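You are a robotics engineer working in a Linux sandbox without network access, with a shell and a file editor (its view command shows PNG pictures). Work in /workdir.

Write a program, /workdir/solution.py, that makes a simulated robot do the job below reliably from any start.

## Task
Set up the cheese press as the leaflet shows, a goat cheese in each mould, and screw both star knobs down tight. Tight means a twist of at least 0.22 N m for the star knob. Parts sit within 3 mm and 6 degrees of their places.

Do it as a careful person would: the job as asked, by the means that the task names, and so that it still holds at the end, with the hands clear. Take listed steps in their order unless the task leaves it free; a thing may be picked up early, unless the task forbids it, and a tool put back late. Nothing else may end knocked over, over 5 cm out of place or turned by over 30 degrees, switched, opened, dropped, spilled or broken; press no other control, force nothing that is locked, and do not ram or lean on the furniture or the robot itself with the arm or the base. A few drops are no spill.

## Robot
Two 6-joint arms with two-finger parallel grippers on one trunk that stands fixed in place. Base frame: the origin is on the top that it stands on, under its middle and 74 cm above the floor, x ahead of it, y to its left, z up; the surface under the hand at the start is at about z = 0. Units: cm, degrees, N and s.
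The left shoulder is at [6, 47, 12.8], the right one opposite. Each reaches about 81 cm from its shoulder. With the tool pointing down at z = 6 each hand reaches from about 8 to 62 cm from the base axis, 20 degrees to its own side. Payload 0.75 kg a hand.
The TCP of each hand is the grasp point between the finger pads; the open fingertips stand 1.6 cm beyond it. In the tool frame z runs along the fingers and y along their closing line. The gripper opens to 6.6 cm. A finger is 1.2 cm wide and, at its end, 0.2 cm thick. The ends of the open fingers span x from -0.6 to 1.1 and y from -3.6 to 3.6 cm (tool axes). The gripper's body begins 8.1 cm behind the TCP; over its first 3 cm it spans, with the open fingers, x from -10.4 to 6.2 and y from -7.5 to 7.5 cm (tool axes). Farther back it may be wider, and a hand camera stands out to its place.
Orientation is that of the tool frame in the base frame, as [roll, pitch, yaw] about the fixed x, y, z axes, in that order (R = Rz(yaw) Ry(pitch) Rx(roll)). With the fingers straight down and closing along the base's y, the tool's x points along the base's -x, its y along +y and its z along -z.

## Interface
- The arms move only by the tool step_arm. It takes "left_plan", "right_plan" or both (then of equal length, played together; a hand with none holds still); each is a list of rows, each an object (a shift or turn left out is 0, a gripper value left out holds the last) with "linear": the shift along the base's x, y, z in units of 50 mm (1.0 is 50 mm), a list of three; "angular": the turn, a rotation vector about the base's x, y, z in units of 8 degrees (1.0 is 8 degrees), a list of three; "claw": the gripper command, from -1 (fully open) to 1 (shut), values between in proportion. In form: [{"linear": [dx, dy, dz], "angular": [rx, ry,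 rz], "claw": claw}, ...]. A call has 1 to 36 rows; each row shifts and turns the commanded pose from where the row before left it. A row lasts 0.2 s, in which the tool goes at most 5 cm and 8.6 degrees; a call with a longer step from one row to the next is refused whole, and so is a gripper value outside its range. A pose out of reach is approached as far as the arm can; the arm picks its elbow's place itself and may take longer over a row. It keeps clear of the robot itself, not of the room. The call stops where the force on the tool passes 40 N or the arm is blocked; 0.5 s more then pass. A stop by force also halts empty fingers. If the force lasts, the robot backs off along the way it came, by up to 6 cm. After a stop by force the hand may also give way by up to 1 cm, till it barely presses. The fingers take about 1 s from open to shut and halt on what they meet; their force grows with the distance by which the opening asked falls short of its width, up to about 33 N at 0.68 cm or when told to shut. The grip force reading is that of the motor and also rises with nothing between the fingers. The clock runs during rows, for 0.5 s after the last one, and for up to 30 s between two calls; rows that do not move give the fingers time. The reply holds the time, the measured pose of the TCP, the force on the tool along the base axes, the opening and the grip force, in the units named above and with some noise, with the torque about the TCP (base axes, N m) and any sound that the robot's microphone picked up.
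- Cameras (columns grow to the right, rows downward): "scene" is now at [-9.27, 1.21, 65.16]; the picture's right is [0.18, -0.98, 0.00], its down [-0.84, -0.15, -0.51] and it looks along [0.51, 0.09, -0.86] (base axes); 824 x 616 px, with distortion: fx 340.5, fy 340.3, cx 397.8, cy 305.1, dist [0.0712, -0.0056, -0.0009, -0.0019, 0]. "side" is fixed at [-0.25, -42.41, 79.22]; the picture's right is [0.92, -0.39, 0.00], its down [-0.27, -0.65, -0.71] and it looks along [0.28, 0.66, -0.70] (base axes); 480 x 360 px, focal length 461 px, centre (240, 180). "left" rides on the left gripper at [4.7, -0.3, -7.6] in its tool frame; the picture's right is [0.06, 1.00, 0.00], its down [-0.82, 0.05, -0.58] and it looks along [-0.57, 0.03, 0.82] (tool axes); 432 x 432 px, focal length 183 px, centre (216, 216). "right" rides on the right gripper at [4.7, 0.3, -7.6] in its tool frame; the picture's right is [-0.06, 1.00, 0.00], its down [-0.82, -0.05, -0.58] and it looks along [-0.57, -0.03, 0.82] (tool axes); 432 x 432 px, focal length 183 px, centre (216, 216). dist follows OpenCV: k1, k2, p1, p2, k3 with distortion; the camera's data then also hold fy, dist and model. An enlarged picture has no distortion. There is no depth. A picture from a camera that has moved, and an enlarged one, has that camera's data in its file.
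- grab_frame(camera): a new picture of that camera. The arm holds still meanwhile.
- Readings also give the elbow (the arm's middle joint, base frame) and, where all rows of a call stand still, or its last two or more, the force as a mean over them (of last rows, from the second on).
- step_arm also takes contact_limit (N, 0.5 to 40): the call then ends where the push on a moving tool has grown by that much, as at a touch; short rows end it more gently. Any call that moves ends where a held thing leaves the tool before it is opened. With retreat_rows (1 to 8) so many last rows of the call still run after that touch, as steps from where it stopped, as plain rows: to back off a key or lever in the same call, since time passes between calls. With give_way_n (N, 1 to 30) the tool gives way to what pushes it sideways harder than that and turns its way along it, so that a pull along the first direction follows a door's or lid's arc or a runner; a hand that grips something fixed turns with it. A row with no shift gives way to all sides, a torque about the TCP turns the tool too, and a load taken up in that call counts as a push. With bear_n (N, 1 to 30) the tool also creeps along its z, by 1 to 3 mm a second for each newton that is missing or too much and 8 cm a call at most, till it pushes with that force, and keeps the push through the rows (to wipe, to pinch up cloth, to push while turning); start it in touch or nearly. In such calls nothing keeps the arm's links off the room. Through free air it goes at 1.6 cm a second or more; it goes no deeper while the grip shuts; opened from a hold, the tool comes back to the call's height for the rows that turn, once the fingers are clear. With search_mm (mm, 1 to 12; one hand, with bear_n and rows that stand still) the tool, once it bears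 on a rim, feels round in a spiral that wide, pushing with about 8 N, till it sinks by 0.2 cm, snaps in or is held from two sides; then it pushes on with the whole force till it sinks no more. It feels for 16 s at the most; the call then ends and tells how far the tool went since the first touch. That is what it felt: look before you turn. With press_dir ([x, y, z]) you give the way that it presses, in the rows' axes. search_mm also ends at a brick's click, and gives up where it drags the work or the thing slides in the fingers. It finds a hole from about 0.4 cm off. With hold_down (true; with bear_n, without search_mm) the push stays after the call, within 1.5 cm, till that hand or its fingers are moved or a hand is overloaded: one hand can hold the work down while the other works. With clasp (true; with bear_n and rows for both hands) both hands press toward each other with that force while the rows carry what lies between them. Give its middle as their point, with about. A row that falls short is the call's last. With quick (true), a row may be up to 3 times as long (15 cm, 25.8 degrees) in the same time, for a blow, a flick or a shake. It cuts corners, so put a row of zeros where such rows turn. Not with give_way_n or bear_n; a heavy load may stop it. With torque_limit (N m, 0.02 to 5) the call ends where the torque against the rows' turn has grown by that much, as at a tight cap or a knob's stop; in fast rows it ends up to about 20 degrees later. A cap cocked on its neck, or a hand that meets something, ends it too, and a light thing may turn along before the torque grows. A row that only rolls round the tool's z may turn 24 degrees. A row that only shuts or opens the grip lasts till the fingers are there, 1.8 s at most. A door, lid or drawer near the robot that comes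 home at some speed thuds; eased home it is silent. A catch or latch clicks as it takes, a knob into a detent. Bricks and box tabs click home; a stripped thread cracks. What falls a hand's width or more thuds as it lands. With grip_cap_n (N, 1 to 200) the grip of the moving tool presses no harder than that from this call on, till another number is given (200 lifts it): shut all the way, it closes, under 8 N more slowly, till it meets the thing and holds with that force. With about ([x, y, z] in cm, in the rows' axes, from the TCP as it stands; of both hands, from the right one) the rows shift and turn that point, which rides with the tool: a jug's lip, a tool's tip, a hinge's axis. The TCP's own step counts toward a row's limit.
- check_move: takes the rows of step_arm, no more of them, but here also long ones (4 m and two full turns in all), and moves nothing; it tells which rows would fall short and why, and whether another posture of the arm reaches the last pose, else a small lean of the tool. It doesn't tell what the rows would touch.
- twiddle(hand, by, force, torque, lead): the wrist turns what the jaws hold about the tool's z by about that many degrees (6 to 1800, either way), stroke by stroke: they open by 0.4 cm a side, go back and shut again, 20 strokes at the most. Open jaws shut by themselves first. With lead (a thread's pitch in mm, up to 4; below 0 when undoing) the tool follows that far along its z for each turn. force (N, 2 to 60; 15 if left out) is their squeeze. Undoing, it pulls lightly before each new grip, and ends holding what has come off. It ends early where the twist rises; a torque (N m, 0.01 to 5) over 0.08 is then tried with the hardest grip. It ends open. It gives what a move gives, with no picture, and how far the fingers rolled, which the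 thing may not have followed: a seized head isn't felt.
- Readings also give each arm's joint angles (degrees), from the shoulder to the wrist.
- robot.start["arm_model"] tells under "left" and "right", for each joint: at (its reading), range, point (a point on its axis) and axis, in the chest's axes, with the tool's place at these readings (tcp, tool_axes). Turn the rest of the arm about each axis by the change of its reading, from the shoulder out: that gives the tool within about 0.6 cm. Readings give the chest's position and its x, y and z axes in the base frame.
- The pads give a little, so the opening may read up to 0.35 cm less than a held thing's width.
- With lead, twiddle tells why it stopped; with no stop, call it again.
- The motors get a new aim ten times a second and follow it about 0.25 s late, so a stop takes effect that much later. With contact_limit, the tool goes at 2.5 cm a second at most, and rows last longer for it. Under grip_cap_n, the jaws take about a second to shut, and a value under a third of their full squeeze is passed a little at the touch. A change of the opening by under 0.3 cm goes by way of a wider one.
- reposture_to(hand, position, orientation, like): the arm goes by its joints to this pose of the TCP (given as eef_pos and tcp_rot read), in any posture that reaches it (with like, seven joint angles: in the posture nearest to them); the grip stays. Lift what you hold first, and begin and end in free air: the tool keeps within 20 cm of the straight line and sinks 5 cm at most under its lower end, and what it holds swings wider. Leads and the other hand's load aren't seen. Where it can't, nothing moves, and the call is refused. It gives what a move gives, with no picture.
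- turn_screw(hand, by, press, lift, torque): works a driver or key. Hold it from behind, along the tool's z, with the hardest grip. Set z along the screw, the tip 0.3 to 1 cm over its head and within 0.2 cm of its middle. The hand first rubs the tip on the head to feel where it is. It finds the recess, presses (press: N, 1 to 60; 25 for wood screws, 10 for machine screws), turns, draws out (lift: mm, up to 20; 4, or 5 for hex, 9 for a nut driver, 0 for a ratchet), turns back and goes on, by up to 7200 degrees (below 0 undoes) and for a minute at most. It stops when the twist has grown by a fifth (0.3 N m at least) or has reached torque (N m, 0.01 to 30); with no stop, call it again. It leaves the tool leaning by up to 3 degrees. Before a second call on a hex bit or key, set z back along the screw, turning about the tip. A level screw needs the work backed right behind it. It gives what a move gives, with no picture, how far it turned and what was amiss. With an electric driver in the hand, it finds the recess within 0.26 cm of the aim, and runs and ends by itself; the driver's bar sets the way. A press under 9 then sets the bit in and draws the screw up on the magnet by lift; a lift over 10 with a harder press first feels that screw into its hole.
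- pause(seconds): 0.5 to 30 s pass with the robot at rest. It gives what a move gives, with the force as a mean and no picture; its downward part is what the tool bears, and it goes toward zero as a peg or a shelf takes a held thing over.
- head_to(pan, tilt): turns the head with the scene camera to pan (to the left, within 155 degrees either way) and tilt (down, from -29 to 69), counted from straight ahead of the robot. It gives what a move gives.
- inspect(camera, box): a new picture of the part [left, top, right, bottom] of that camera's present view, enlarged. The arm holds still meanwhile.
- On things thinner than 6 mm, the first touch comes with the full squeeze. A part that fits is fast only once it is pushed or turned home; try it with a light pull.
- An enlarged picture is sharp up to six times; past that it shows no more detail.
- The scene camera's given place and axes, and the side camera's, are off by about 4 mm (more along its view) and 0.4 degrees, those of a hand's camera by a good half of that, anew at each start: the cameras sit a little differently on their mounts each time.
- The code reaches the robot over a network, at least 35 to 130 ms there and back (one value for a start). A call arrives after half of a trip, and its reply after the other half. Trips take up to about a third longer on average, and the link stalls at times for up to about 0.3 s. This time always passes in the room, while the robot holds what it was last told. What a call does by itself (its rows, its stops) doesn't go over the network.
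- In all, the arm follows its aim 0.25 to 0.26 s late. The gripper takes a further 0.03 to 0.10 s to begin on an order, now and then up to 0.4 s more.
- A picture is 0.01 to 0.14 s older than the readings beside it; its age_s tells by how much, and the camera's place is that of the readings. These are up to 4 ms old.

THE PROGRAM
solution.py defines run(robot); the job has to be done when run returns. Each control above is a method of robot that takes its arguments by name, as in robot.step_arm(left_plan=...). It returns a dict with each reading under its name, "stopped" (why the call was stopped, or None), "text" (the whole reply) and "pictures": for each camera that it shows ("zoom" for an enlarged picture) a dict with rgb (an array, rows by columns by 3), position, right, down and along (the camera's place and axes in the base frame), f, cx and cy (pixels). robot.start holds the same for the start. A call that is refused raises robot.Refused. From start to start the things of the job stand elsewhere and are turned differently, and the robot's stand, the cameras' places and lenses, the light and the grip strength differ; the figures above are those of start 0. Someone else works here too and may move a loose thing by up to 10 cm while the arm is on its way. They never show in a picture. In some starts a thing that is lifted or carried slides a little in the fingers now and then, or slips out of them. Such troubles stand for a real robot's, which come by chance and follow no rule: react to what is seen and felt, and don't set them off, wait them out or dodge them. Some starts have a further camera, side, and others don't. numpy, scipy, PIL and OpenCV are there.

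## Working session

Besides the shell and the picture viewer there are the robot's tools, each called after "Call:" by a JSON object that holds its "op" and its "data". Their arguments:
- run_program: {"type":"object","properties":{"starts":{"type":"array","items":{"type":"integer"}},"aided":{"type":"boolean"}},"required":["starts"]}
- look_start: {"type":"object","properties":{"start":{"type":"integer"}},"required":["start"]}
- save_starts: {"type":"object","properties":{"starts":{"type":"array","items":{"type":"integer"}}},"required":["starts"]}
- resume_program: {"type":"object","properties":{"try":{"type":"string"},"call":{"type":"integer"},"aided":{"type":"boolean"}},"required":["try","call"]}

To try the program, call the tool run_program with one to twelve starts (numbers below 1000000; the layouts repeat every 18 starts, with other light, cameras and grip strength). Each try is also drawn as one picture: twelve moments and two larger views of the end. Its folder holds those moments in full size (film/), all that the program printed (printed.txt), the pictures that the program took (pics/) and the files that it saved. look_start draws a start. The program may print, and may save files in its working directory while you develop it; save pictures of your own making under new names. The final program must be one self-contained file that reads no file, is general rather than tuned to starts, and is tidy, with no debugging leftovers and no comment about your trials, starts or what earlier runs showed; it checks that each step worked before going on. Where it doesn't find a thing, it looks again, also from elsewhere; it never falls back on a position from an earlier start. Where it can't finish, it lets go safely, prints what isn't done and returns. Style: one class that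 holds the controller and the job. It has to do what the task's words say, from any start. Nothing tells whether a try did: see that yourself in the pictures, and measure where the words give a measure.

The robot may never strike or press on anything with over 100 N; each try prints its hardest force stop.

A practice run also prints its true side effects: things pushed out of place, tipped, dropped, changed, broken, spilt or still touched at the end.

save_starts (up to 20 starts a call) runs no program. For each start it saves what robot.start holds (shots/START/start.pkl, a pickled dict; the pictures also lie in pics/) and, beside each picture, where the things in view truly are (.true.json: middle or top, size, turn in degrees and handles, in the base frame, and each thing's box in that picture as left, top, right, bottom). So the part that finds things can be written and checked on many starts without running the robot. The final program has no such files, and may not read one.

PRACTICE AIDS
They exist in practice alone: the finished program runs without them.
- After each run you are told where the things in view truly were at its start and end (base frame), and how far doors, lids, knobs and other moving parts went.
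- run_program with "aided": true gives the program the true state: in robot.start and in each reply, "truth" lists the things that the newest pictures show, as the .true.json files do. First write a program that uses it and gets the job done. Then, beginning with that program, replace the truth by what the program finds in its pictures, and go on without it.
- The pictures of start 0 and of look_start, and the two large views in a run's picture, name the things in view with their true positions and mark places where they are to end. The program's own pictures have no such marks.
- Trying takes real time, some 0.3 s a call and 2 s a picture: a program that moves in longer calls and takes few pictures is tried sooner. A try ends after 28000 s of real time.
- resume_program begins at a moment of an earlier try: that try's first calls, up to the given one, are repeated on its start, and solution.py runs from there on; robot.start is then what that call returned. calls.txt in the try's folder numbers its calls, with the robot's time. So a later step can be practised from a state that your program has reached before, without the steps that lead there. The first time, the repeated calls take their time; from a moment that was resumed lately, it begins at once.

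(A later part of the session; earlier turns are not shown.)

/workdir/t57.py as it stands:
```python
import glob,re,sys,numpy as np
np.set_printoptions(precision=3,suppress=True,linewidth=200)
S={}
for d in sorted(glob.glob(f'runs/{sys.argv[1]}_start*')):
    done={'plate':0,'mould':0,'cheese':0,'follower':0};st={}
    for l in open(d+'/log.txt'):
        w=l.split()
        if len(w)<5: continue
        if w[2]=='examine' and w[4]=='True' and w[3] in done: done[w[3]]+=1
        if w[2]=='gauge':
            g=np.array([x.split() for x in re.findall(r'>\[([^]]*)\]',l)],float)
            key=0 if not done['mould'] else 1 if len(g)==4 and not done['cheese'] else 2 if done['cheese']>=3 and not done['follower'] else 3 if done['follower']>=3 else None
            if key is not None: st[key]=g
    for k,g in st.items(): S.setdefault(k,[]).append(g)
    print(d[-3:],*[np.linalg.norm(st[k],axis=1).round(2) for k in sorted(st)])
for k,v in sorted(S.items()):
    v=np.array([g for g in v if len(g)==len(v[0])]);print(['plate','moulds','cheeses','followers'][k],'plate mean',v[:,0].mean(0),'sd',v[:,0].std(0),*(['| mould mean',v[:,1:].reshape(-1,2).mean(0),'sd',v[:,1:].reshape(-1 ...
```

Call:
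{"op": "run_program", "data": {"starts": [224,225,226,227,228,229,230,231,232,233,234,235]}}

```text
start 224: the program ran to its end; ended at 453 s after 490 calls; force stops 0; side effects: none; picture: runs/030_start224/film.png
truly, at the start (base frame, cm): press base middle [16.9, 3.4, 9.4], turned -74.0 degrees; drain plate middle [33.0, 0.2, 1.5], turned -94.0 degrees; cheese mould middle [16.7, 26.0, 2.8], turned -65.0 degrees; goat cheese middle [19.0, 36.3, 3.1], turned -89.0 degrees; follower middle [20.3, 46.6, 2.0], turned -64.0 degrees; cheese mould middle [25.5, 26.5, 2.8], turned -69.0 degrees; goat cheese middle [27.0, 36.5, 3.1], turned -89.0 degrees; follower middle [28.7, 45.3, 2.0], turned -94.0 degrees; cheese mould middle [34.4, 26.5, 2.8], turned -97.0 degrees; goat cheese middle [35.0, 36.7, 3.1], turned -89.0 degrees; follower middle [37.0, 49.8, 2.0], turned -118.0 degrees; press bar middle [46.5, -0.2, 0.8], turned -91.0 degrees; spring collar middle [29.6, -21.0, 0.4], turned -103.0 degrees; spring collar middle [40.2, 3.6, 0.4], turned -81.0 degrees; spring middle [39.6, 15.4, 1.8], turned -123.0 degrees; spring collar middle [40.7, -1.5, 0.4], turned -90.0 degrees
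truly, at the end (base frame, cm): press base middle [16.9, 3.4, 9.4], turned -74.0 degrees; drain plate middle [16.9, 3.4, 3.9], turned -74.0 degrees; cheese mould middle [17.0, 3.4, 5.6], turned -109.0 degrees; goat cheese middle [17.1, 3.3, 5.1], turned -119.0 degrees; follower middle [18.8, -2.9, 9.0], turned -34.0 degrees; cheese mould middle [15.0, 9.9, 5.6], turned -127.0 degrees; goat cheese middle [14.9, 9.8, 5.1], turned -159.0 degrees; follower middle [17.0, 3.3, 9.0], turned -168.0 degrees; cheese mould middle [18.8, -2.8, 5.6], turned -141.0 degrees; goat cheese middle [18.6, -2.9, 5.1], turned -154.0 degrees; follower middle [15.1, 9.8, 9.0], turned 138.0 degrees; press bar middle [46.5, -0.2, 0.8], turned -91.0 degrees; spring collar middle [29.6, -21.0, 0.4], turned -103.0 degrees; spring collar middle [40.2, 3.6, 0.4], turned -81.0 degrees; spring middle [39.6, 15.4, 1.8], turned -123.0 degrees; spring collar middle [40.7, -1.5, 0.4], turned -90.0 degrees

start 225: the program ran to its end; ended at 482 s after 481 calls; force stops 0; side effects: none; picture: runs/030_start225/film.png
truly, at the start (base frame, cm): press base middle [20.5, 5.4, 9.4], turned -95.0 degrees; drain plate middle [33.2, -2.2, 1.5], turned -92.0 degrees; cheese mould middle [8.6, 15.8, 2.8], turned -107.0 degrees; goat cheese middle [19.1, 36.0, 3.1], turned -89.0 degrees; follower middle [19.7, 49.9, 2.0], turned -103.0 degrees; cheese mould middle [26.9, 26.1, 2.8], turned -93.0 degrees; goat cheese middle [27.1, 36.2, 3.1], turned -89.0 degrees; follower middle [28.7, 47.9, 2.0], turned -86.0 degrees; cheese mould middle [35.8, 25.7, 2.8], turned -80.0 degrees; goat cheese middle [35.1, 36.4, 3.1], turned -89.0 degrees; follower middle [46.1, 41.9, 2.0], turned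 -109.0 degrees; press bar middle [47.0, 0.0, 0.8], turned -93.0 degrees; spring collar middle [37.5, -16.8, 0.4], turned -60.0 degrees; spring collar middle [40.7, 3.8, 0.4], turned -94.0 degrees; spring middle [38.4, 14.2, 1.8], turned -90.0 degrees; spring collar middle [40.1, -1.5, 0.4], turned -84.0 degrees
truly, at the end (base frame, cm): press base middle [20.5, 5.4, 9.4], turned -95.0 degrees; drain plate middle [20.5, 5.5, 3.9], turned -95.0 degrees; cheese mould middle [20.5, 5.6, 5.6], turned -81.0 degrees; goat cheese middle [20.8, 12.1, 5.1], turned -107.0 degrees; follower middle [21.1, 12.1, 9.0], turned 178.0 degrees; cheese mould middle [21.0, 12.1, 5.6], turned -82.0 degrees; goat cheese middle [19.8, -1.0, 5.1], turned -138.0 degrees; follower middle [19.9, -1.0, 9.0], turned -164.0 degrees; cheese mould middle [19.8, -1.0, 5.6], turned -93.0 degrees; goat cheese middle [20.4, 5.8, 5.1], turned -141.0 degrees; follower middle [20.5, 5.7, 9.0], turned 172.0 degrees; press bar middle [47.0, 0.0, 0.8], turned -93.0 degrees; spring collar middle [37.5, -16.8, 0.4], turned -60.0 degrees; spring collar middle [40.7, 3.8, 0.4], turned -94.0 degrees; spring middle [38.4, 14.2, 1.8], turned -90.0 degrees; spring collar middle [40.1, -1.5, 0.4], turned -84.0 degrees

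start 226: the program ran to its end; ended at 436 s after 450 calls; force stops 0; side effects: none; picture: runs/030_start226/film.png
truly, at the start (base frame, cm): press base middle [20.0, 4.7, 9.4], turned -98.0 degrees; drain plate middle [34.1, 0.3, 1.5], turned -91.0 degrees; cheese mould middle [16.1, 25.5, 2.8], turned -86.0 degrees; goat cheese middle [21.3, 36.7, 3.1], turned -91.0 degrees; follower middle [10.4, 35.1, 2.0], turned -76.0 degrees; cheese mould middle [26.9, 25.7, 2.8], turned -82.0 degrees; goat cheese middle [29.3, 36.6, 3.1], turned -91.0 degrees; follower middle [28.1, 45.4, 2.0], turned -73.0 degrees; cheese mould middle [35.4, 25.3, 2.8], turned -111.0 degrees; goat cheese middle [37.3, 36.4, 3.1], turned -91.0 degrees; follower middle [37.8, 49.0, 2.0], turned -118.0 degrees; press bar middle [47.5, 3.3, 0.8], turned -90.0 degrees; spring collar middle [34.9, -20.0, 0.4], turned -82.0 degrees; spring collar middle [42.3, 3.6, 0.4], turned -100.0 degrees; spring middle [43.1, 14.6, 1.8], turned -76.0 degrees; spring collar middle [29.7, -16.1, 0.4], turned -122.0 degrees
truly, at the end (base frame, cm): press base middle [20.0, 4.7, 9.4], turned -98.0 degrees; drain plate middle [19.9, 4.8, 3.9], turned -98.0 degrees; cheese mould middle [19.9, 4.9, 5.6], turned -64.0 degrees; goat cheese middle [19.7, 4.9, 5.1], turned -128.0 degrees; follower middle [20.8, 11.2, 9.0], turned -69.0 degrees; cheese mould middle [20.8, 11.3, 5.6], turned -76.0 degrees; goat cheese middle [20.8, 11.1, 5.1], turned -124.0 degrees; follower middle [19.9, 4.8, 9.0], turned -140.0 degrees; cheese mould middle [19.0, -1.7, 5.6], turned -134.0 degrees; goat cheese middle [19.0, -1.6, 5.1], turned -147.0 degrees; follower middle [19.1, -1.6, 9.0], turned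 160.0 degrees; press bar middle [47.5, 3.3, 0.8], turned -90.0 degrees; spring collar middle [34.9, -20.0, 0.4], turned -82.0 degrees; spring collar middle [42.3, 3.6, 0.4], turned -100.0 degrees; spring middle [43.1, 14.6, 1.8], turned -76.0 degrees; spring collar middle [29.7, -16.1, 0.4], turned -122.0 degrees

start 227: the program ran to its end; ended at 465 s after 491 calls; force stops 0; side effects: none; picture: runs/030_start227/film.png
truly, at the start (base frame, cm): press base middle [19.4, 4.1, 9.4], turned -96.0 degrees; drain plate middle [34.5, -4.2, 1.5], turned -91.0 degrees; cheese mould middle [12.8, 25.0, 2.8], turned -87.0 degrees; goat cheese middle [20.0, 36.0, 3.1], turned -92.0 degrees; follower middle [18.6, 47.2, 2.0], turned -121.0 degrees; cheese mould middle [28.9, 25.1, 2.8], turned -83.0 degrees; goat cheese middle [28.0, 35.7, 3.1], turned -92.0 degrees; follower middle [30.1, 47.8, 2.0], turned -91.0 degrees; cheese mould middle [36.8, 24.9, 2.8], turned -106.0 degrees; goat cheese middle [36.0, 35.5, 3.1], turned -92.0 degrees; follower middle [45.4, 39.7, 2.0], turned -77.0 degrees; press bar middle [47.0, 4.5, 0.8], turned -90.0 degrees; spring collar middle [27.9, -22.7, 0.4], turned -98.0 degrees; spring collar middle [42.0, 2.9, 0.4], turned -93.0 degrees; spring middle [36.2, 15.0, 1.8], turned -99.0 degrees; spring collar middle [42.0, -2.1, 0.4], turned -74.0 degrees
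truly, at the end (base frame, cm): press base middle [19.4, 4.1, 9.4], turned -96.0 degrees; drain plate middle [19.4, 4.2, 3.9], turned -96.0 degrees; cheese mould middle [19.3, 4.2, 5.6], turned -80.0 degrees; goat cheese middle [20.0, 10.7, 5.1], turned -126.0 degrees; follower middle [20.0, 10.7, 9.0], turned 173.0 degrees; cheese mould middle [18.7, -2.3, 5.6], turned -89.0 degrees; goat cheese middle [18.7, -2.2, 5.1], turned -141.0 degrees; follower middle [18.8, -2.3, 9.0], turned -172.0 degrees; cheese mould middle [20.1, 10.8, 5.6], turned -141.0 degrees; goat cheese middle [19.1, 4.2, 5.1], turned -144.0 degrees; follower middle [19.3, 4.2, 9.0], turned -159.0 degrees; press bar middle [47.0, 4.5, 0.8], turned -90.0 degrees; spring collar middle [27.9, -22.7, 0.4], turned -98.0 degrees; spring collar middle [42.0, 2.9, 0.4], turned -93.0 degrees; spring middle [36.2, 15.0, 1.8], turned -99.0 degrees; spring collar middle [42.0, -2.1, 0.4], turned -74.0 degrees

start 228: the program ran to its end; ended at 540 s after 539 calls; force stops 0; side effects: none; picture: runs/030_start228/film.png
truly, at the start (base frame, cm): press base middle [21.7, 2.9, 9.4], turned -94.0 degrees; drain plate middle [34.2, -0.4, 1.5], turned -88.0 degrees; cheese mould middle [6.1, 15.6, 2.8], turned -127.0 degrees; goat cheese middle [24.9, 35.5, 3.1], turned -91.0 degrees; follower middle [19.9, 49.3, 2.0], turned -98.0 degrees; cheese mould middle [29.1, 24.9, 2.8], turned -76.0 degrees; goat cheese middle [32.9, 35.3, 3.1], turned -91.0 degrees; follower middle [27.4, 44.7, 2.0], turned -71.0 degrees; cheese mould middle [37.7, 26.4, 2.8], turned -83.0 degrees; goat cheese middle [40.9, 35.2, 3.1], turned -91.0 degrees; follower middle [41.4, 46.8, 2.0], turned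 -115.0 degrees; press bar middle [45.9, 3.8, 0.8], turned -90.0 degrees; spring collar middle [37.7, -14.7, 0.4], turned -81.0 degrees; spring collar middle [40.8, 3.8, 0.4], turned -90.0 degrees; spring middle [40.8, 13.7, 1.8], turned -91.0 degrees; spring collar middle [40.7, -1.2, 0.4], turned -92.0 degrees
truly, at the end (base frame, cm): press base middle [21.7, 2.9, 9.4], turned -94.0 degrees; drain plate middle [21.7, 2.9, 3.9], turned -94.0 degrees; cheese mould middle [21.1, -3.6, 5.6], turned -86.0 degrees; goat cheese middle [21.2, -3.7, 5.1], turned -137.0 degrees; follower middle [22.2, 9.5, 9.0], turned -175.0 degrees; cheese mould middle [21.7, 3.0, 5.6], turned -96.0 degrees; goat cheese middle [22.1, 9.7, 5.1], turned -122.0 degrees; follower middle [21.6, 3.0, 9.0], turned -137.0 degrees; cheese mould middle [22.1, 9.5, 5.6], turned -116.0 degrees; goat cheese middle [21.6, 3.0, 5.1], turned -143.0 degrees; follower middle [21.1, -3.5, 9.0], turned 167.0 degrees; press bar middle [45.9, 3.8, 0.8], turned -90.0 degrees; spring collar middle [37.7, -14.7, 0.4], turned -81.0 degrees; spring collar middle [40.8, 3.8, 0.4], turned -90.0 degrees; spring middle [40.8, 13.7, 1.8], turned -91.0 degrees; spring collar middle [40.7, -1.2, 0.4], turned -92.0 degrees

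start 229: the program ran to its end; ended at 496 s after 491 calls; force stops 0; side effects: none; picture: runs/030_start229/film.png
truly, at the start (base frame, cm): press base middle [17.8, 5.7, 9.4], turned -94.0 degrees; drain plate middle [31.1, -4.6, 1.5], turned -84.0 degrees; cheese mould middle [14.5, 27.6, 2.8], turned -93.0 degrees; goat cheese middle [21.7, 36.6, 3.1], turned -91.0 degrees; follower middle [19.1, 49.1, 2.0], turned -125.0 degrees; cheese mould middle [23.7, 26.4, 2.8], turned -92.0 degrees; goat cheese middle [29.7, 36.4, 3.1], turned -91.0 degrees; follower middle [30.0, 46.7, 2.0], turned -87.0 degrees; cheese mould middle [35.6, 25.2, 2.8], turned -92.0 degrees; goat cheese middle [37.7, 36.2, 3.1], turned -91.0 degrees; follower middle [38.9, 46.2, 2.0], turned -74.0 degrees; press bar middle [47.0, 4.5, 0.8], turned -90.0 degrees; spring collar middle [41.4, -11.9, 0.4], turned -93.0 degrees; spring collar middle [39.6, 1.5, 0.4], turned -97.0 degrees; spring middle [31.1, 11.7, 1.8], turned -114.0 degrees; spring collar middle [41.6, -3.9, 0.4], turned -83.0 degrees
truly, at the end (base frame, cm): press base middle [17.8, 5.7, 9.4], turned -94.0 degrees; drain plate middle [17.8, 5.7, 3.9], turned -94.0 degrees; cheese mould middle [18.2, 12.3, 5.6], turned -128.0 degrees; goat cheese middle [17.4, -1.0, 5.1], turned -152.0 degrees; follower middle [18.1, 12.3, 9.0], turned 159.0 degrees; cheese mould middle [17.8, 5.7, 5.6], turned -80.0 degrees; goat cheese middle [18.1, 12.2, 5.1], turned -142.0 degrees; follower middle [17.8, 5.8, 9.0], turned -166.0 degrees; cheese mould middle [17.3, -0.9, 5.6], turned -111.0 degrees; goat cheese middle [17.8, 5.7, 5.1], turned -158.0 degrees; follower middle [17.2, -0.9, 9.0], turned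 -169.0 degrees; press bar middle [47.0, 4.5, 0.8], turned -90.0 degrees; spring collar middle [41.4, -11.9, 0.4], turned -93.0 degrees; spring collar middle [39.6, 1.5, 0.4], turned -97.0 degrees; spring middle [31.1, 11.7, 1.8], turned -114.0 degrees; spring collar middle [41.6, -3.9, 0.4], turned -83.0 degrees

start 230: the program ran to its end; ended at 562 s after 569 calls; force stops 0; side effects: none; picture: runs/030_start230/film.png
truly, at the start (base frame, cm): press base middle [21.9, 1.3, 9.4], turned -87.0 degrees; drain plate middle [33.6, -1.4, 1.5], turned -86.0 degrees; cheese mould middle [10.9, 25.5, 2.8], turned -115.0 degrees; goat cheese middle [15.0, 36.4, 3.1], turned -90.0 degrees; follower middle [20.6, 49.2, 2.0], turned -66.0 degrees; cheese mould middle [20.2, 22.4, 2.8], turned -98.0 degrees; goat cheese middle [23.0, 36.3, 3.1], turned -90.0 degrees; follower middle [28.9, 46.9, 2.0], turned -120.0 degrees; cheese mould middle [35.1, 25.5, 2.8], turned -86.0 degrees; goat cheese middle [31.0, 36.3, 3.1], turned -90.0 degrees; follower middle [42.8, 47.6, 2.0], turned -121.0 degrees; press bar middle [46.3, 4.0, 0.8], turned -87.0 degrees; spring collar middle [31.6, -19.2, 0.4], turned -119.0 degrees; spring collar middle [40.7, 1.2, 0.4], turned -87.0 degrees; spring middle [38.9, 14.8, 1.8], turned -86.0 degrees; spring collar middle [40.7, -6.3, 0.4], turned -84.0 degrees
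truly, at the end (base frame, cm): press base middle [21.9, 1.3, 9.4], turned -87.0 degrees; drain plate middle [22.0, 1.2, 3.9], turned -87.0 degrees; cheese mould middle [22.2, -5.3, 5.6], turned -86.0 degrees; goat cheese middle [21.7, 8.0, 5.1], turned -162.0 degrees; follower middle [21.6, 7.9, 9.0], turned 178.0 degrees; cheese mould middle [21.6, 7.9, 5.6], turned -107.0 degrees; goat cheese middle [22.3, -5.4, 5.1], turned 59.0 degrees; follower middle [22.1, -5.3, 9.0], turned 168.0 degrees; cheese mould middle [22.0, 1.3, 5.6], turned -112.0 degrees; goat cheese middle [22.2, 1.4, 5.1], turned -117.0 degrees; follower middle [22.0, 1.3, 9.0], turned -179.0 degrees; press bar middle [46.3, 4.0, 0.8], turned -87.0 degrees; spring collar middle [31.6, -19.2, 0.4], turned -119.0 degrees; spring collar middle [40.7, 1.2, 0.4], turned -87.0 degrees; spring middle [38.9, 14.8, 1.8], turned -86.0 degrees; spring collar middle [40.7, -6.3, 0.4], turned -84.0 degrees

start 231: the program ran to its end; ended at 435 s after 472 calls; force stops 0; side effects: none; picture: runs/030_start231/film.png
truly, at the start (base frame, cm): press base middle [20.2, 5.6, 9.4], turned -82.0 degrees; drain plate middle [34.1, -1.0, 1.5], turned -93.0 degrees; cheese mould middle [20.7, 27.0, 2.8], turned -86.0 degrees; goat cheese middle [17.2, 35.9, 3.1], turned -90.0 degrees; follower middle [21.6, 50.0, 2.0], turned -77.0 degrees; cheese mould middle [28.2, 27.3, 2.8], turned -95.0 degrees; goat cheese middle [25.2, 36.0, 3.1], turned -90.0 degrees; follower middle [29.9, 45.3, 2.0], turned -106.0 degrees; cheese mould middle [38.6, 25.8, 2.8], turned -93.0 degrees; goat cheese middle [33.2, 36.0, 3.1], turned -90.0 degrees; follower middle [37.1, 49.3, 2.0], turned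 -70.0 degrees; press bar middle [45.7, 4.3, 0.8], turned -90.0 degrees; spring collar middle [35.2, -16.9, 0.4], turned -91.0 degrees; spring collar middle [40.9, 2.5, 0.4], turned -90.0 degrees; spring middle [41.0, 13.7, 1.8], turned -99.0 degrees; spring collar middle [40.9, -3.4, 0.4], turned -93.0 degrees
truly, at the end (base frame, cm): press base middle [20.2, 5.6, 9.4], turned -82.0 degrees; drain plate middle [20.2, 5.6, 3.9], turned -82.0 degrees; cheese mould middle [19.4, 12.2, 5.6], turned -78.0 degrees; goat cheese middle [20.2, 5.4, 5.1], turned -110.0 degrees; follower middle [20.2, 5.7, 9.0], turned -159.0 degrees; cheese mould middle [20.2, 5.6, 5.6], turned -118.0 degrees; goat cheese middle [21.0, -0.7, 5.1], turned -126.0 degrees; follower middle [20.9, -0.9, 9.0], turned -173.0 degrees; cheese mould middle [21.0, -0.9, 5.6], turned -99.0 degrees; goat cheese middle [19.5, 12.1, 5.1], turned -127.0 degrees; follower middle [19.3, 12.2, 9.0], turned -124.0 degrees; press bar middle [45.7, 4.3, 0.8], turned -90.0 degrees; spring collar middle [35.2, -16.9, 0.4], turned -91.0 degrees; spring collar middle [40.9, 2.5, 0.4], turned -90.0 degrees; spring middle [41.0, 13.7, 1.8], turned -99.0 degrees; spring collar middle [40.9, -3.4, 0.4], turned -93.0 degrees

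start 232: the program ran to its end; ended at 467 s after 491 calls; force stops 0; side effects: none; picture: runs/030_start232/film.png
truly, at the start (base frame, cm): press base middle [21.7, 3.9, 9.4], turned -98.0 degrees; drain plate middle [38.7, 2.5, 1.5], turned -86.0 degrees; cheese mould middle [21.0, 26.9, 2.8], turned -69.0 degrees; goat cheese middle [25.5, 36.0, 3.1], turned -90.0 degrees; follower middle [21.4, 46.6, 2.0], turned -94.0 degrees; cheese mould middle [33.9, 26.3, 2.8], turned -85.0 degrees; goat cheese middle [33.5, 36.0, 3.1], turned -90.0 degrees; follower middle [30.3, 46.1, 2.0], turned -88.0 degrees; cheese mould middle [44.3, 25.8, 2.8], turned -120.0 degrees; goat cheese middle [41.5, 36.0, 3.1], turned -90.0 degrees; follower middle [51.7, 33.4, 2.0], turned -81.0 degrees; press bar middle [52.0, 4.5, 0.8], turned -90.0 degrees; spring collar middle [38.5, -21.1, 0.4], turned -74.0 degrees; spring collar middle [46.0, 3.4, 0.4], turned -104.0 degrees; spring middle [45.1, 13.3, 1.8], turned -86.0 degrees; spring collar middle [36.5, -13.4, 0.4], turned -101.0 degrees
truly, at the end (base frame, cm): press base middle [21.7, 3.9, 9.4], turned -98.0 degrees; drain plate middle [21.7, 3.9, 3.9], turned -98.0 degrees; cheese mould middle [22.6, 10.5, 5.6], turned -92.0 degrees; goat cheese middle [21.7, 3.8, 5.1], turned -128.0 degrees; follower middle [21.6, 3.9, 9.0], turned -163.0 degrees; cheese mould middle [21.7, 3.9, 5.6], turned -120.0 degrees; goat cheese middle [22.8, 10.7, 5.1], turned -146.0 degrees; follower middle [22.5, 10.5, 9.0], turned -156.0 degrees; cheese mould middle [20.7, -2.6, 5.6], turned -144.0 degrees; goat cheese middle [20.6, -2.4, 5.1], turned -146.0 degrees; follower middle [20.6, -2.5, 9.0],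 turned -135.0 degrees; press bar middle [52.0, 4.5, 0.8], turned -90.0 degrees; spring collar middle [38.5, -21.1, 0.4], turned -74.0 degrees; spring collar middle [46.0, 3.4, 0.4], turned -104.0 degrees; spring middle [45.1, 13.3, 1.8], turned -86.0 degrees; spring collar middle [36.5, -13.4, 0.4], turned -101.0 degrees

start 233: the program ran to its end; ended at 556 s after 545 calls; force stops 0; side effects: none; picture: runs/030_start233/film.png
truly, at the start (base frame, cm): press base middle [22.6, 0.8, 9.4], turned -91.0 degrees; drain plate middle [34.0, -1.6, 1.5], turned -88.0 degrees; cheese mould middle [21.2, 21.8, 2.8], turned -90.0 degrees; goat cheese middle [21.4, 35.6, 3.1], turned -88.0 degrees; follower middle [20.4, 49.4, 2.0], turned -114.0 degrees; cheese mould middle [28.5, 26.2, 2.8], turned -82.0 degrees; goat cheese middle [29.4, 35.9, 3.1], turned -88.0 degrees; follower middle [27.6, 47.5, 2.0], turned -88.0 degrees; cheese mould middle [41.1, 25.1, 2.8], turned -83.0 degrees; goat cheese middle [37.4, 36.3, 3.1], turned -88.0 degrees; follower middle [34.4, 50.6, 2.0], turned -86.0 degrees; press bar middle [47.0, 4.5, 0.8], turned -90.0 degrees; spring collar middle [33.5, -18.4, 0.4], turned -109.0 degrees; spring collar middle [41.2, 3.6, 0.4], turned -80.0 degrees; spring middle [30.9, 20.2, 1.8], turned -60.0 degrees; spring collar middle [41.8, -1.1, 0.4], turned -91.0 degrees
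truly, at the end (base frame, cm): press base middle [22.6, 0.8, 9.4], turned -91.0 degrees; drain plate middle [22.6, 0.8, 3.9], turned -91.0 degrees; cheese mould middle [22.7, 7.4, 5.6], turned -122.0 degrees; goat cheese middle [22.8, 7.4, 5.1], turned -97.0 degrees; follower middle [22.7, 7.4, 9.0], turned 125.0 degrees; cheese mould middle [22.5, 0.9, 5.6], turned -129.0 degrees; goat cheese middle [22.6, 0.9, 5.1], turned -117.0 degrees; follower middle [22.3, -5.8, 9.0], turned -165.0 degrees; cheese mould middle [22.4, -5.7, 5.6], turned -87.0 degrees; goat cheese middle [22.2, -5.8, 5.1], turned -148.0 degrees; follower middle [22.5, 0.9, 9.0], turned -150.0 degrees; press bar middle [47.0, 4.5, 0.8], turned -90.0 degrees; spring collar middle [33.5, -18.4, 0.4], turned -109.0 degrees; spring collar middle [41.2, 3.6, 0.4], turned -80.0 degrees; spring middle [30.9, 20.2, 1.8], turned -60.0 degrees; spring collar middle [41.8, -1.1, 0.4], turned -91.0 degrees

start 234: the program ran to its end; ended at 502 s after 509 calls; force stops 0; side effects: none; picture: runs/030_start234/film.png
truly, at the start (base frame, cm): press base middle [19.7, 5.5, 9.4], turned -80.0 degrees; drain plate middle [34.2, -1.7, 1.5], turned -90.0 degrees; cheese mould middle [10.8, 29.1, 2.8], turned -74.0 degrees; goat cheese middle [22.7, 36.6, 3.1], turned -92.0 degrees; follower middle [20.2, 46.2, 2.0], turned -99.0 degrees; cheese mould middle [28.9, 26.7, 2.8], turned -84.0 degrees; goat cheese middle [30.7, 36.4, 3.1], turned -92.0 degrees; follower middle [27.7, 45.9, 2.0], turned -78.0 degrees; cheese mould middle [36.3, 24.8, 2.8], turned -91.0 degrees; goat cheese middle [38.7, 36.2, 3.1], turned -92.0 degrees; follower middle [38.7, 47.2, 2.0], turned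 -85.0 degrees; press bar middle [46.3, 4.5, 0.8], turned -92.0 degrees; spring collar middle [38.2, -16.7, 0.4], turned -108.0 degrees; spring collar middle [40.7, 3.9, 0.4], turned -96.0 degrees; spring middle [37.2, 16.7, 1.8], turned -79.0 degrees; spring collar middle [40.9, -1.2, 0.4], turned -99.0 degrees
truly, at the end (base frame, cm): press base middle [19.7, 5.5, 9.4], turned -80.0 degrees; drain plate middle [19.7, 5.6, 3.9], turned -79.0 degrees; cheese mould middle [18.4, 12.1, 5.6], turned -34.0 degrees; goat cheese middle [20.9, -0.7, 5.1], turned -139.0 degrees; follower middle [18.4, 12.1, 9.0], turned -168.0 degrees; cheese mould middle [21.0, -0.8, 5.6], turned -74.0 degrees; goat cheese middle [18.2, 12.1, 5.1], turned -106.0 degrees; follower middle [19.7, 5.7, 9.0], turned -141.0 degrees; cheese mould middle [19.7, 5.6, 5.6], turned -110.0 degrees; goat cheese middle [19.6, 5.5, 5.1], turned -145.0 degrees; follower middle [21.0, -0.9, 9.0], turned -164.0 degrees; press bar middle [46.3, 4.5, 0.8], turned -92.0 degrees; spring collar middle [38.2, -16.7, 0.4], turned -108.0 degrees; spring collar middle [40.7, 3.9, 0.4], turned -96.0 degrees; spring middle [37.2, 16.7, 1.8], turned -79.0 degrees; spring collar middle [40.9, -1.2, 0.4], turned -99.0 degrees

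start 235: the program ran to its end; ended at 521 s after 530 calls; force stops 0; side effects: none; picture: runs/030_start235/film.png
truly, at the start (base frame, cm): press base middle [20.8, 1.6, 9.4], turned -95.0 degrees; drain plate middle [33.8, -5.2, 1.5], turned -86.0 degrees; cheese mould middle [17.3, 22.6, 2.8], turned -89.0 degrees; goat cheese middle [19.8, 36.2, 3.1], turned -90.0 degrees; follower middle [21.7, 49.6, 2.0], turned -101.0 degrees; cheese mould middle [25.3, 26.8, 2.8], turned -93.0 degrees; goat cheese middle [27.8, 36.2, 3.1], turned -90.0 degrees; follower middle [29.1, 45.3, 2.0], turned -72.0 degrees; cheese mould middle [32.9, 26.3, 2.8], turned -111.0 degrees; goat cheese middle [35.8, 36.1, 3.1], turned -90.0 degrees; follower middle [41.0, 45.9, 2.0], turned -103.0 degrees; press bar middle [46.3, 4.1, 0.8], turned -92.0 degrees; spring collar middle [40.5, -10.2, 0.4], turned -92.0 degrees; spring collar middle [40.9, 3.0, 0.4], turned -84.0 degrees; spring middle [35.2, 17.3, 1.8], turned -68.0 degrees; spring collar middle [40.7, -2.9, 0.4], turned -85.0 degrees
truly, at the end (base frame, cm): press base middle [20.8, 1.6, 9.4], turned -95.0 degrees; drain plate middle [20.8, 1.7, 3.9], turned -95.0 degrees; cheese mould middle [21.3, 8.3, 5.6], turned -50.0 degrees; goat cheese middle [21.2, 8.3, 5.1], turned -123.0 degrees; follower middle [21.4, 8.3, 9.0], turned 179.0 degrees; cheese mould middle [20.8, 1.7, 5.6], turned -99.0 degrees; goat cheese middle [20.2, -4.6, 5.1], turned -137.0 degrees; follower middle [20.8, 1.8, 9.0], turned -152.0 degrees; cheese mould middle [20.2, -4.8, 5.6], turned -133.0 degrees; goat cheese middle [20.8, 1.7, 5.1], turned -158.0 degrees; follower middle [20.2, -4.7, 9.0], turned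 176.0 degrees; press bar middle [46.3, 4.1, 0.8], turned -92.0 degrees; spring collar middle [40.5, -10.2, 0.4], turned -92.0 degrees; spring collar middle [40.9, 3.0, 0.4], turned -84.0 degrees; spring middle [35.2, 17.3, 1.8], turned -68.0 degrees; spring collar middle [40.7, -2.9, 0.4], turned -85.0 degrees
```

```bash
cd /workdir; python3 t57.py 030; python3 t55.py 030 | cut -c1-200 | grep -v " fol " | tail -50; grep -E "MISHAP|BLOCK|Trace" runs/030_start*/log.txt | cut -c9-140
```

```text
224 [0.01] [0.06 0.15 0.15 0.09] [0.09 0.07 0.15 0.17] [0.09 0.05 0.18 0.17]
225 [0.04] [0.08 0.1  0.09 0.11] [0.09 0.22 0.18 0.25] [0.1  0.22 0.18 0.29]
226 [0.07] [0.08 0.06 0.09 0.19] [0.08 0.09 0.23 0.19] [0.09 0.13 0.25 0.23]
227 [0.04] [0.11 0.14 0.26 0.11] [0.12 0.2  0.26 0.14] [0.12 0.22 0.28 0.14]
228 [0.03] [0.12 0.06 0.05 0.06] [0.19 0.13 0.08 0.06] [0.2  0.15 0.11 0.06]
229 [0.04] [0.09 0.07 0.08 0.08] [0.09 0.08 0.12 0.06] [0.09 0.08 0.13 0.11]
230 [0.04] [0.04 0.12 0.11 0.15] [0.07 0.13 0.07 0.03] [0.07 0.13 0.07 0.02]
231 [0.12] [0.07 0.06 0.14 0.1 ] [0.1  0.02 0.1  0.16] [0.1  0.01 0.11 0.22]
232 [0.02] [0.05 0.06 0.05 0.15] [0.04 0.16 0.1  0.22] [0.04 0.16 0.11 0.22]
233 [0.03] [0.06 0.13 0.06 0.1 ] [0.05 0.04 0.13 0.2 ] [0.04 0.09 0.14 0.23]
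234 [0.07] [0.08 0.04 0.16 0.13] [0.11 0.18 0.19 0.14] [0.12 0.17 0.2  0.17]
235 [0.08] [0.1  0.09 0.16 0.19] [0.12 0.09 0.21 0.26] [0.12 0.16 0.21 0.27]
plate plate mean [-0.015 -0.029] sd [0.036 0.032]
moulds plate mean [ 0.043 -0.01 ] sd [0.053 0.045] | mould mean [ 0.054 -0.049] sd [0.072 0.061] rms 0.119
cheeses plate mean [ 0.058 -0.008] sd [0.07  0.048] | mould mean [ 0.091 -0.088] sd [0.063 0.071] rms 0.158
followers plate mean [ 0.063 -0.007] sd [0.069 0.051] | mould mean [ 0.098 -0.103] sd [0.066 0.074] rms 0.173
224 che l tool x 76 lean 1 push world [-0.14  0.  ] tool [-0.03 -0.13] others [0.01 0.  ] held-mould [-0.07 -0.02] axis [-0.21  0.1 ] z 3.71 landed [ 0.07 -0.07] c
224 che l tool x 106 lean 1 push world [ 0.16 -0.1 ] tool [-0.14  0.13] others [0. 0.] held-mould [-0.09  0.09] axis [-0.1   0.03] z 4.11 landed [-0.59  0.03] c
224 che l tool x 106 lean 11 push world [0.01 0.13] tool [0.12 0.04] others [0. 0.] held-mould [-0.09  0.01] axis [-0.  -0.2] z 4.04 landed [ 0.04 -0.17] c
225 che l tool x 100 lean 11 push world [-0.14  0.05] tool [ 0.08 -0.12] others [-0.01 -0.01] held-mould [-0.   -0.03] axis [0.09 0.16] z 3.68 landed [-0.01 -0.06] c
225 che l tool x 115 lean 2 push world [-0.07  0.11] tool [ 0.13 -0.02] others [0.01 0.  ] held-mould [-0.05 -0.08] axis [0.1  0.13] z 4.13 landed [ 0.23 -0.01] c
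225 che l tool x 115 lean 1 push world [-0.1   0.03] tool [ 0.07 -0.08] others [-0.01  0.  ] held-mould [-0.06 -0.03] axis [0.05 0.16] z 3.60 landed [ 0.07 -0.17] c
226 che l tool x 112 lean 11 push world [0. 0.] tool [0. 0.] others [0. 0.] held-mould [-0.07 -0.01] axis [0.11 0.15] z 3.92 landed [ 0.1  -0.04] c
226 che l tool x 112 lean 1 push world [-0.06  0.14] tool [ 0.15 -0.  ] others [0. 0.] held-mould [-0.08  0.02] axis [-0.06  0.02] z 3.97 landed [ 0.13 -0.15] c
226 che l tool x 113 lean 1 push world [-0.02  0.03] tool [ 0.04 -0.  ] others [0. 0.] held-mould [-0.09  0.04] axis [-0.33  0.05] z 3.83 landed [-0.13 -0.1 ] c
227 che l tool x 99 lean 12 push world [-0.03 -0.01] tool [-0.   -0.03] others [0. 0.] held-mould [-0.03  0.03] axis [0.12 0.07] z 3.71 landed [0.07 0.06] c
227 che l tool x 114 lean 2 push world [-0.11 -0.05] tool [-0.   -0.12] others [0. 0.] held-mould [-0.11  0.04] axis [0.04 0.2 ] z 3.90 landed [ 0.13 -0.12] c
227 che l tool x 114 lean 0 push world [-0.01  0.02] tool [0.02 0.  ] others [0. 0.] held-mould [-0.1   0.04] axis [-0.07 -0.08] z 3.96 landed [-0.02 -0.05] c
228 che l tool x 101 lean 11 push world [ 0.01 -0.  ] tool [-0.    0.01] others [0. 0.] held-mould [0.02 0.05] axis [-0.11  0.01] z 3.72 landed [-0.07  0.07] c
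228 che l tool x 116 lean 1 push world [ 0.01 -0.  ] tool [-0.    0.01] others [ 0.   -0.01] held-mould [-0.02 -0.02] axis [-0.06  0.09] z 4.15 landed [ 0.06 -0.01] c
228 che l tool x 116 lean 0 push world [0. 0.] tool [0. 0.] others [0. 0.] held-mould [0.1  0.04] axis [-0.12  0.01] z 3.62 landed [0.18 0.01] c
229 che l tool x 86 lean 2 push world [-0.   -0.02] tool [-0.02 -0.  ] others [0. 0.] held-mould [-0.08  0.02] axis [ 0.18 -0.17] z 4.18 landed [-0.06  0.06] c
229 che l tool x 101 lean 1 push world [0.02 0.01] tool [0.   0.02] others [0. 0.] held-mould [-0.02  0.03] axis [-0.14 -0.03] z 3.95 landed [ 0.   -0.01] c
229 che l tool x 116 lean 1 push world [-0.04  0.01] tool [ 0.03 -0.03] others [0. 0.] held-mould [-0.03  0.03] axis [-0.06 -0.16] z 3.63 landed [-0.03 -0.18] c
230 che l tool x 108 lean 12 push world [-0.01  0.05] tool [0.05 0.  ] others [-0.03  0.  ] held-mould [-0.02  0.08] axis [-0.14 -0.08] z 3.71 landed [-0.11  0.08] c
230 che l tool x 122 lean 0 push world [0.15 0.14] tool [0.03 0.2 ] others [0. 0.] held-mould [-0.03  0.12] axis [-0.01 -0.24] z 3.93 landed [0.06 0.17] c
230 che l tool x 62 lean 18 push world [0.02 0.07] tool [ 0.07 -0.02] others [0. 0.] held-mould [0.1  0.05] axis [ 0.12 -0.26] z 4.14 landed [0.17 0.  ] c
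231 che l tool x 113 lean 11 push world [-0.05  0.02] tool [ 0.04 -0.04] others [0. 0.] held-mould [-0.14  0.09] axis [0.09 0.17] z 4.10 landed [0.16 0.1 ] c
231 che l tool x 113 lean 3 push world [ 0.04 -0.05] tool [-0.06  0.02] others [ 0.   -0.01] held-mould [-0.1   0.01] axis [ 0.19 -0.09] z 3.94 landed [-0.12 -0.02] c
231 che l tool x 128 lean 1 push world [-0.01  0.08] tool [0.07 0.04] others [0. 0.] held-mould [0.05 0.1 ] axis [-0.18 -0.07] z 3.93 landed [-0.01  0.02] c
232 che l tool x 112 lean 10 push world [-0.02  0.06] tool [0.07 0.  ] others [0. 0.] held-mould [0.12 0.02] axis [-0.34 -0.04] z 3.92 landed [ 0.16 -0.02] c
232 che l tool x 111 lean 1 push world [-0.08  0.07] tool [ 0.1  -0.05] others [0.01 0.  ] held-mould [0.02 0.03] axis [-0.03 -0.01] z 3.90 landed [-0.03  0.01] c
232 che l tool x 112 lean 1 push world [-0.05  0.08] tool [ 0.09 -0.02] others [0. 0.] held-mould [-0.05  0.02] axis [-0.07  0.07] z 3.73 landed [0.1  0.17] c
233 che l tool x 104 lean 11 push world [-0.08  0.06] tool [ 0.08 -0.06] others [0. 0.] held-mould [0.02 0.03] axis [0.05 0.01] z 3.92 landed [ 0.05 -0.18] c
233 che l tool x 119 lean 0 push world [-0.11  0.  ] tool [ 0.05 -0.1 ] others [ 0.   -0.01] held-mould [ 0.  -0.1] axis [ 0.06 -0.  ] z 3.68 landed [ 0.04 -0.01] c
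233 che l tool x 119 lean 1 push world [-0.08  0.14] tool [ 0.16 -0.  ] others [0. 0.] held-mould [0.12 0.04] axis [-0.    0.06] z 3.86 landed [-0.03  0.12] c
234 che l tool x 101 lean 11 push world [-0.08  0.01] tool [ 0.03 -0.08] others [0.01 0.  ] held-mould [ 0.11 -0.12] axis [-0.15 -0.03] z 3.63 landed [ 0.12 -0.09] c
234 che l tool x 116 lean 1 push world [-0.03 -0.05] tool [-0.03 -0.05] others [0.03 0.  ] held-mould [-0.04 -0.03] axis [0.18 0.06] z 3.79 landed [-0.02 -0.08] c
234 che l tool x 131 lean 1 push world [-0.1   0.06] tool [ 0.11 -0.04] others [0. 0.] held-mould [-0.07 -0.05] axis [0.12 0.21] z 3.95 landed [ 0.15 -0.1 ] c
235 che l tool x 100 lean 11 push world [-0.1   0.03] tool [ 0.05 -0.09] others [0. 0.] held-mould [-0.1  -0.07] axis [ 0.13 -0.03] z 3.90 landed [ 0.17 -0.  ] c
235 che l tool x 100 lean 0 push world [-0.   -0.01] tool [-0.01 -0.  ] others [0. 0.] held-mould [-0.03 -0.02] axis [-0.02  0.03] z 4.07 landed [ 0.   -0.08] c
235 che l tool x 115 lean 0 push world [-0.05  0.03] tool [ 0.05 -0.03] others [0. 0.] held-mould [-0.04  0.01] axis [-0.06 -0.12] z 3.66 landed [ 0.06 -0.1 ] c
cheese 
mean [-0.03  0.03  0.04 -0.02 -0.03  0.01 -0.02  0.    0.03 -0.03 -0.03  0.02] 
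sd   [0.07 0.06 0.06 0.06 0.07 0.05 0.13 0.12 0.14 0.09 0.1  0.13]
[[-0.49  0.89  1.   -0.18  0.26 -0.15  0.01  0.02  0.54 -0.1  -0.32  0.51]
 [ 0.92  0.17 -0.18  1.    0.01  0.6  -0.19 -0.48 -0.41  0.41  0.47 -0.31]]
follower 
mean [-0.02  0.    0.01 -0.01  0.04 -0.04 -0.05  0.05  0.04 -0.04 -0.05  0.03] 
sd   [0.02 0.02 0.02 0.02 0.05 0.06 0.18 0.15 0.08 0.06 0.06 0.08]
[[-0.58  0.95  1.   -0.3   0.24  0.11 -0.48  0.21  0.37 -0.1  -0.21  0.34]
 [ 0.94 -0.16 -0.3   1.   -0.45  0.54  0.03 -0.3   0.31  0.   -0.05  0.3 ]]
_start224/log.txt: 417  383   BLOCKED follower (0, 0, 0) z 0.6 left 0.44
_start225/log.txt: 101  109   BLOCKED mould (0, 0, 0) z 0.1 left 0.52
_start228/log.txt:  18   31 MISHAP the plate is not where it was
_start230/log.txt: 218  211 MISHAP the cheese has slipped out of the fingers
_start233/log.txt:  92   98 MISHAP the mould has slipped out of the fingers
_start235/log.txt: 216  219 MISHAP the cheese has slipped out of the fingers
_start235/log.txt: 423  414   BLOCKED follower (0, 0, 0) z 0.6 left 0.42
```

```bash
cd /workdir; ls; md5sum final_028.py solution.py; wc -l src/*.py; diff -r src src_028
```

```text
bench.py
build.py
crop.py
dbg.py
e1.py
e2.py
e3.py
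e4.py
e60.py
e61.py
e62.py
e63.py
e64.py
e65.py
e66.py
e67.py
e68.py
e70.py
e71.py
ed1.py
ed2.py
ed3.py
end028.txt
exp1.py
exp2.py
final_028.py
kin.py
ld.py
log.txt
m0.txt
m16.txt
m3.txt
m5.txt
meas.pkl
meas.py
mock
mock.py
mon.txt
mont.py
ov.py
ovs.py
p_fric.py
p_fric2.py
pics
pnp.pkl
pnp.py
pr.sh
rp.py
runb.sh
runs
shots
solution.py
src
src_017
src_018
src_020
src_021
src_022
src_024
src_026
src_027
src_028
start0
sub.py
t1.py
t10.py
t11.py
t12.pkl
t12.py
t13.py
t14.pkl
t14.py
t15.py
t16.py
t17.py
t18.py
t19.py
t2.py
t20.py
t21.py
t22.py
t23.py
t24.py
t25.py
t26.py
t27.py
t28.py
t29.py
t3.pkl
t3.py
t30.py
t31.py
t32.py
t33.py
t34.py
t35.py
t36.py
t36.txt
t37.py
t38.py
t39.py
t4.py
t40.py
t41.py
t42.py
t43.py
t44.py
t45.py
t46.py
t47.py
t48.py
t49.py
t5.py
t50.py
t51.pkl
t51.py
t52.py
t53.py
t54.py
t55.py
t56.py
t57.py
t6.py
t7.py
t8.pkl
t8.py
t9.py
tests.py
vis0.py
a74bdf3784f7a8992e85416f98f7465c  final_028.py
4811b2fa83fcfb154dd91ecb18469e80  solution.py
   343 src/a2_find.py
   430 src/a_vision.py
   268 src/b_arm.py
  1098 src/c_job.py
   182 src/z_dev.py
  2321 total
diff -r src/c_job.py src_028/c_job.py
18d17
< NESTING = ('plate', 'mould')
39c38
<     slots += [new_slot('follower', mould, pose((0, 0, 4.2)), 1.4, 0.55) for mould in moulds]
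---
>     slots += [new_slot('follower', mould, pose((0, 0, 4.2)), 1.4, 0.2) for mould in moulds]
51,55d49
< def drift_of(slot):
<     """How far the part in a slot stands, along x and y, from its place over the base."""
<     return (slot.part.T - seat_of(slot))[:2, 3] + drift_of(slot.on) if slot.on else np.zeros(2)
< 
< 
63c57
<     return max(slot.drop, 0.2 - fingertips(grip, slot.kind)[:, 2].min() + (slot.mouth + 0.2) * (slot.kind == 'cheese'))
---
>     return max(slot.drop, 0.2 - fingertips(grip, slot.kind)[:, 2].min() + slot.mouth * (slot.kind == 'cheese'))
358,368d351
<     def gauge_press(self):
<         """Measures where the plate and the moulds sit within the play of their seats."""
<         views = self.press_views(ROD_TOP)
<         self.track_press(views)
<         before = [(p, p.T) for p in self.press_parts() if p.kind in NESTING]
<         fit(views, [(p, on_table(p.kind, 0.08)) for p, _ in before], self.parts, reaches=(4, 3, 2))
<         self.log('   gauge', *['%s %s>%s %.2f/%d' % (p.kind[:2], self.local(T), self.local(p.T), p.score, p.shown) for p, T in before])  # DBG
<         for part, T in before:
<             if part.score < 0.45:
<                 part.T = T
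< 
798,811d780
<     def centre(self, arm, slot, turn):
<         """Shifts the held part, within the play of its seat, toward its place over the base, lest the errors add up."""
<         if slot.kind in LONG:
<             self.look_from_head(arm)
<         goal = over_seat(slot, turn, drop_for(slot, arm.grip) + 0.15)
<         goal[:2, 3] -= np.clip(drift_of(slot.on), -0.06, 0.06)
<         self.log('  centre1', slot.kind, arm.name, self.local(arm.held.T), self.local(goal))  # DBG
<         for k in range(8):
<             if norm((arm.held.T - goal)[:3, 3] * (1, 1, 0.2)) < 0.04 + 0.005 * k:
<                 break
<             self.play(arm, self.line(arm, goal @ arm.grip))
<         self.log('  centre2', slot.kind, k, self.local(arm.held.T), 'z %.2f tilt %.1f' % ((arm.held.T - goal)[2, 3], tilt_of(arm.held.T)))  # DBG
<         self.draw(self.hand_views(arm), [new_part(slot.kind, inv(arm.grip))]) if slot.kind == 'cheese' else None  # DBG
< 
836,837d804
<             if left <= 0.33 and slot.on and kind in (*NESTING, 'cheese'):
<                 self.centre(arm, slot, turn)
897,898d863
<         if way.slot.on and way.slot.on.kind in NESTING:
<             self.gauge_press()
diff -r src/z_dev.py src_028/z_dev.py
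80,85d79
<     if tag == 'bar' and STOP_AT == 'bar':
<         for arm in self.arms:
<             self.park(arm)
<         self.gauge_press()
<         views = self.press_views(ROD_TOP)
<         self.draw(views, self.press_parts())
125,139d118
< def _local(self, T):
<     x = put(inv(self.slots[0].part.T), T[:3, 3])
<     return np.array([wrap(-x[0], 6.6), x[1]])
< 
< 
< def _peek(self, arm):
<     part = new_part(arm.held.kind, arm.held.T)
<     views = self.press_views(ROD_TOP)
<     fit(views, [(self.slots[0].part, FIXED)], self.parts, spread(0.3, 0.25), (4, 3, 2))
<     fit(views, [(part, on_table(part.kind, 0.1))], [p for p in self.parts if p is not arm.held] + [part], reaches=(4, 3, 2))
<     self.log('  peek', self.local(part.T), round(part.score, 2), round(part.shown))
<     self.draw(views, [part])
< 
< 
< CheesePress.local, CheesePress.peek = _local, _peek
```

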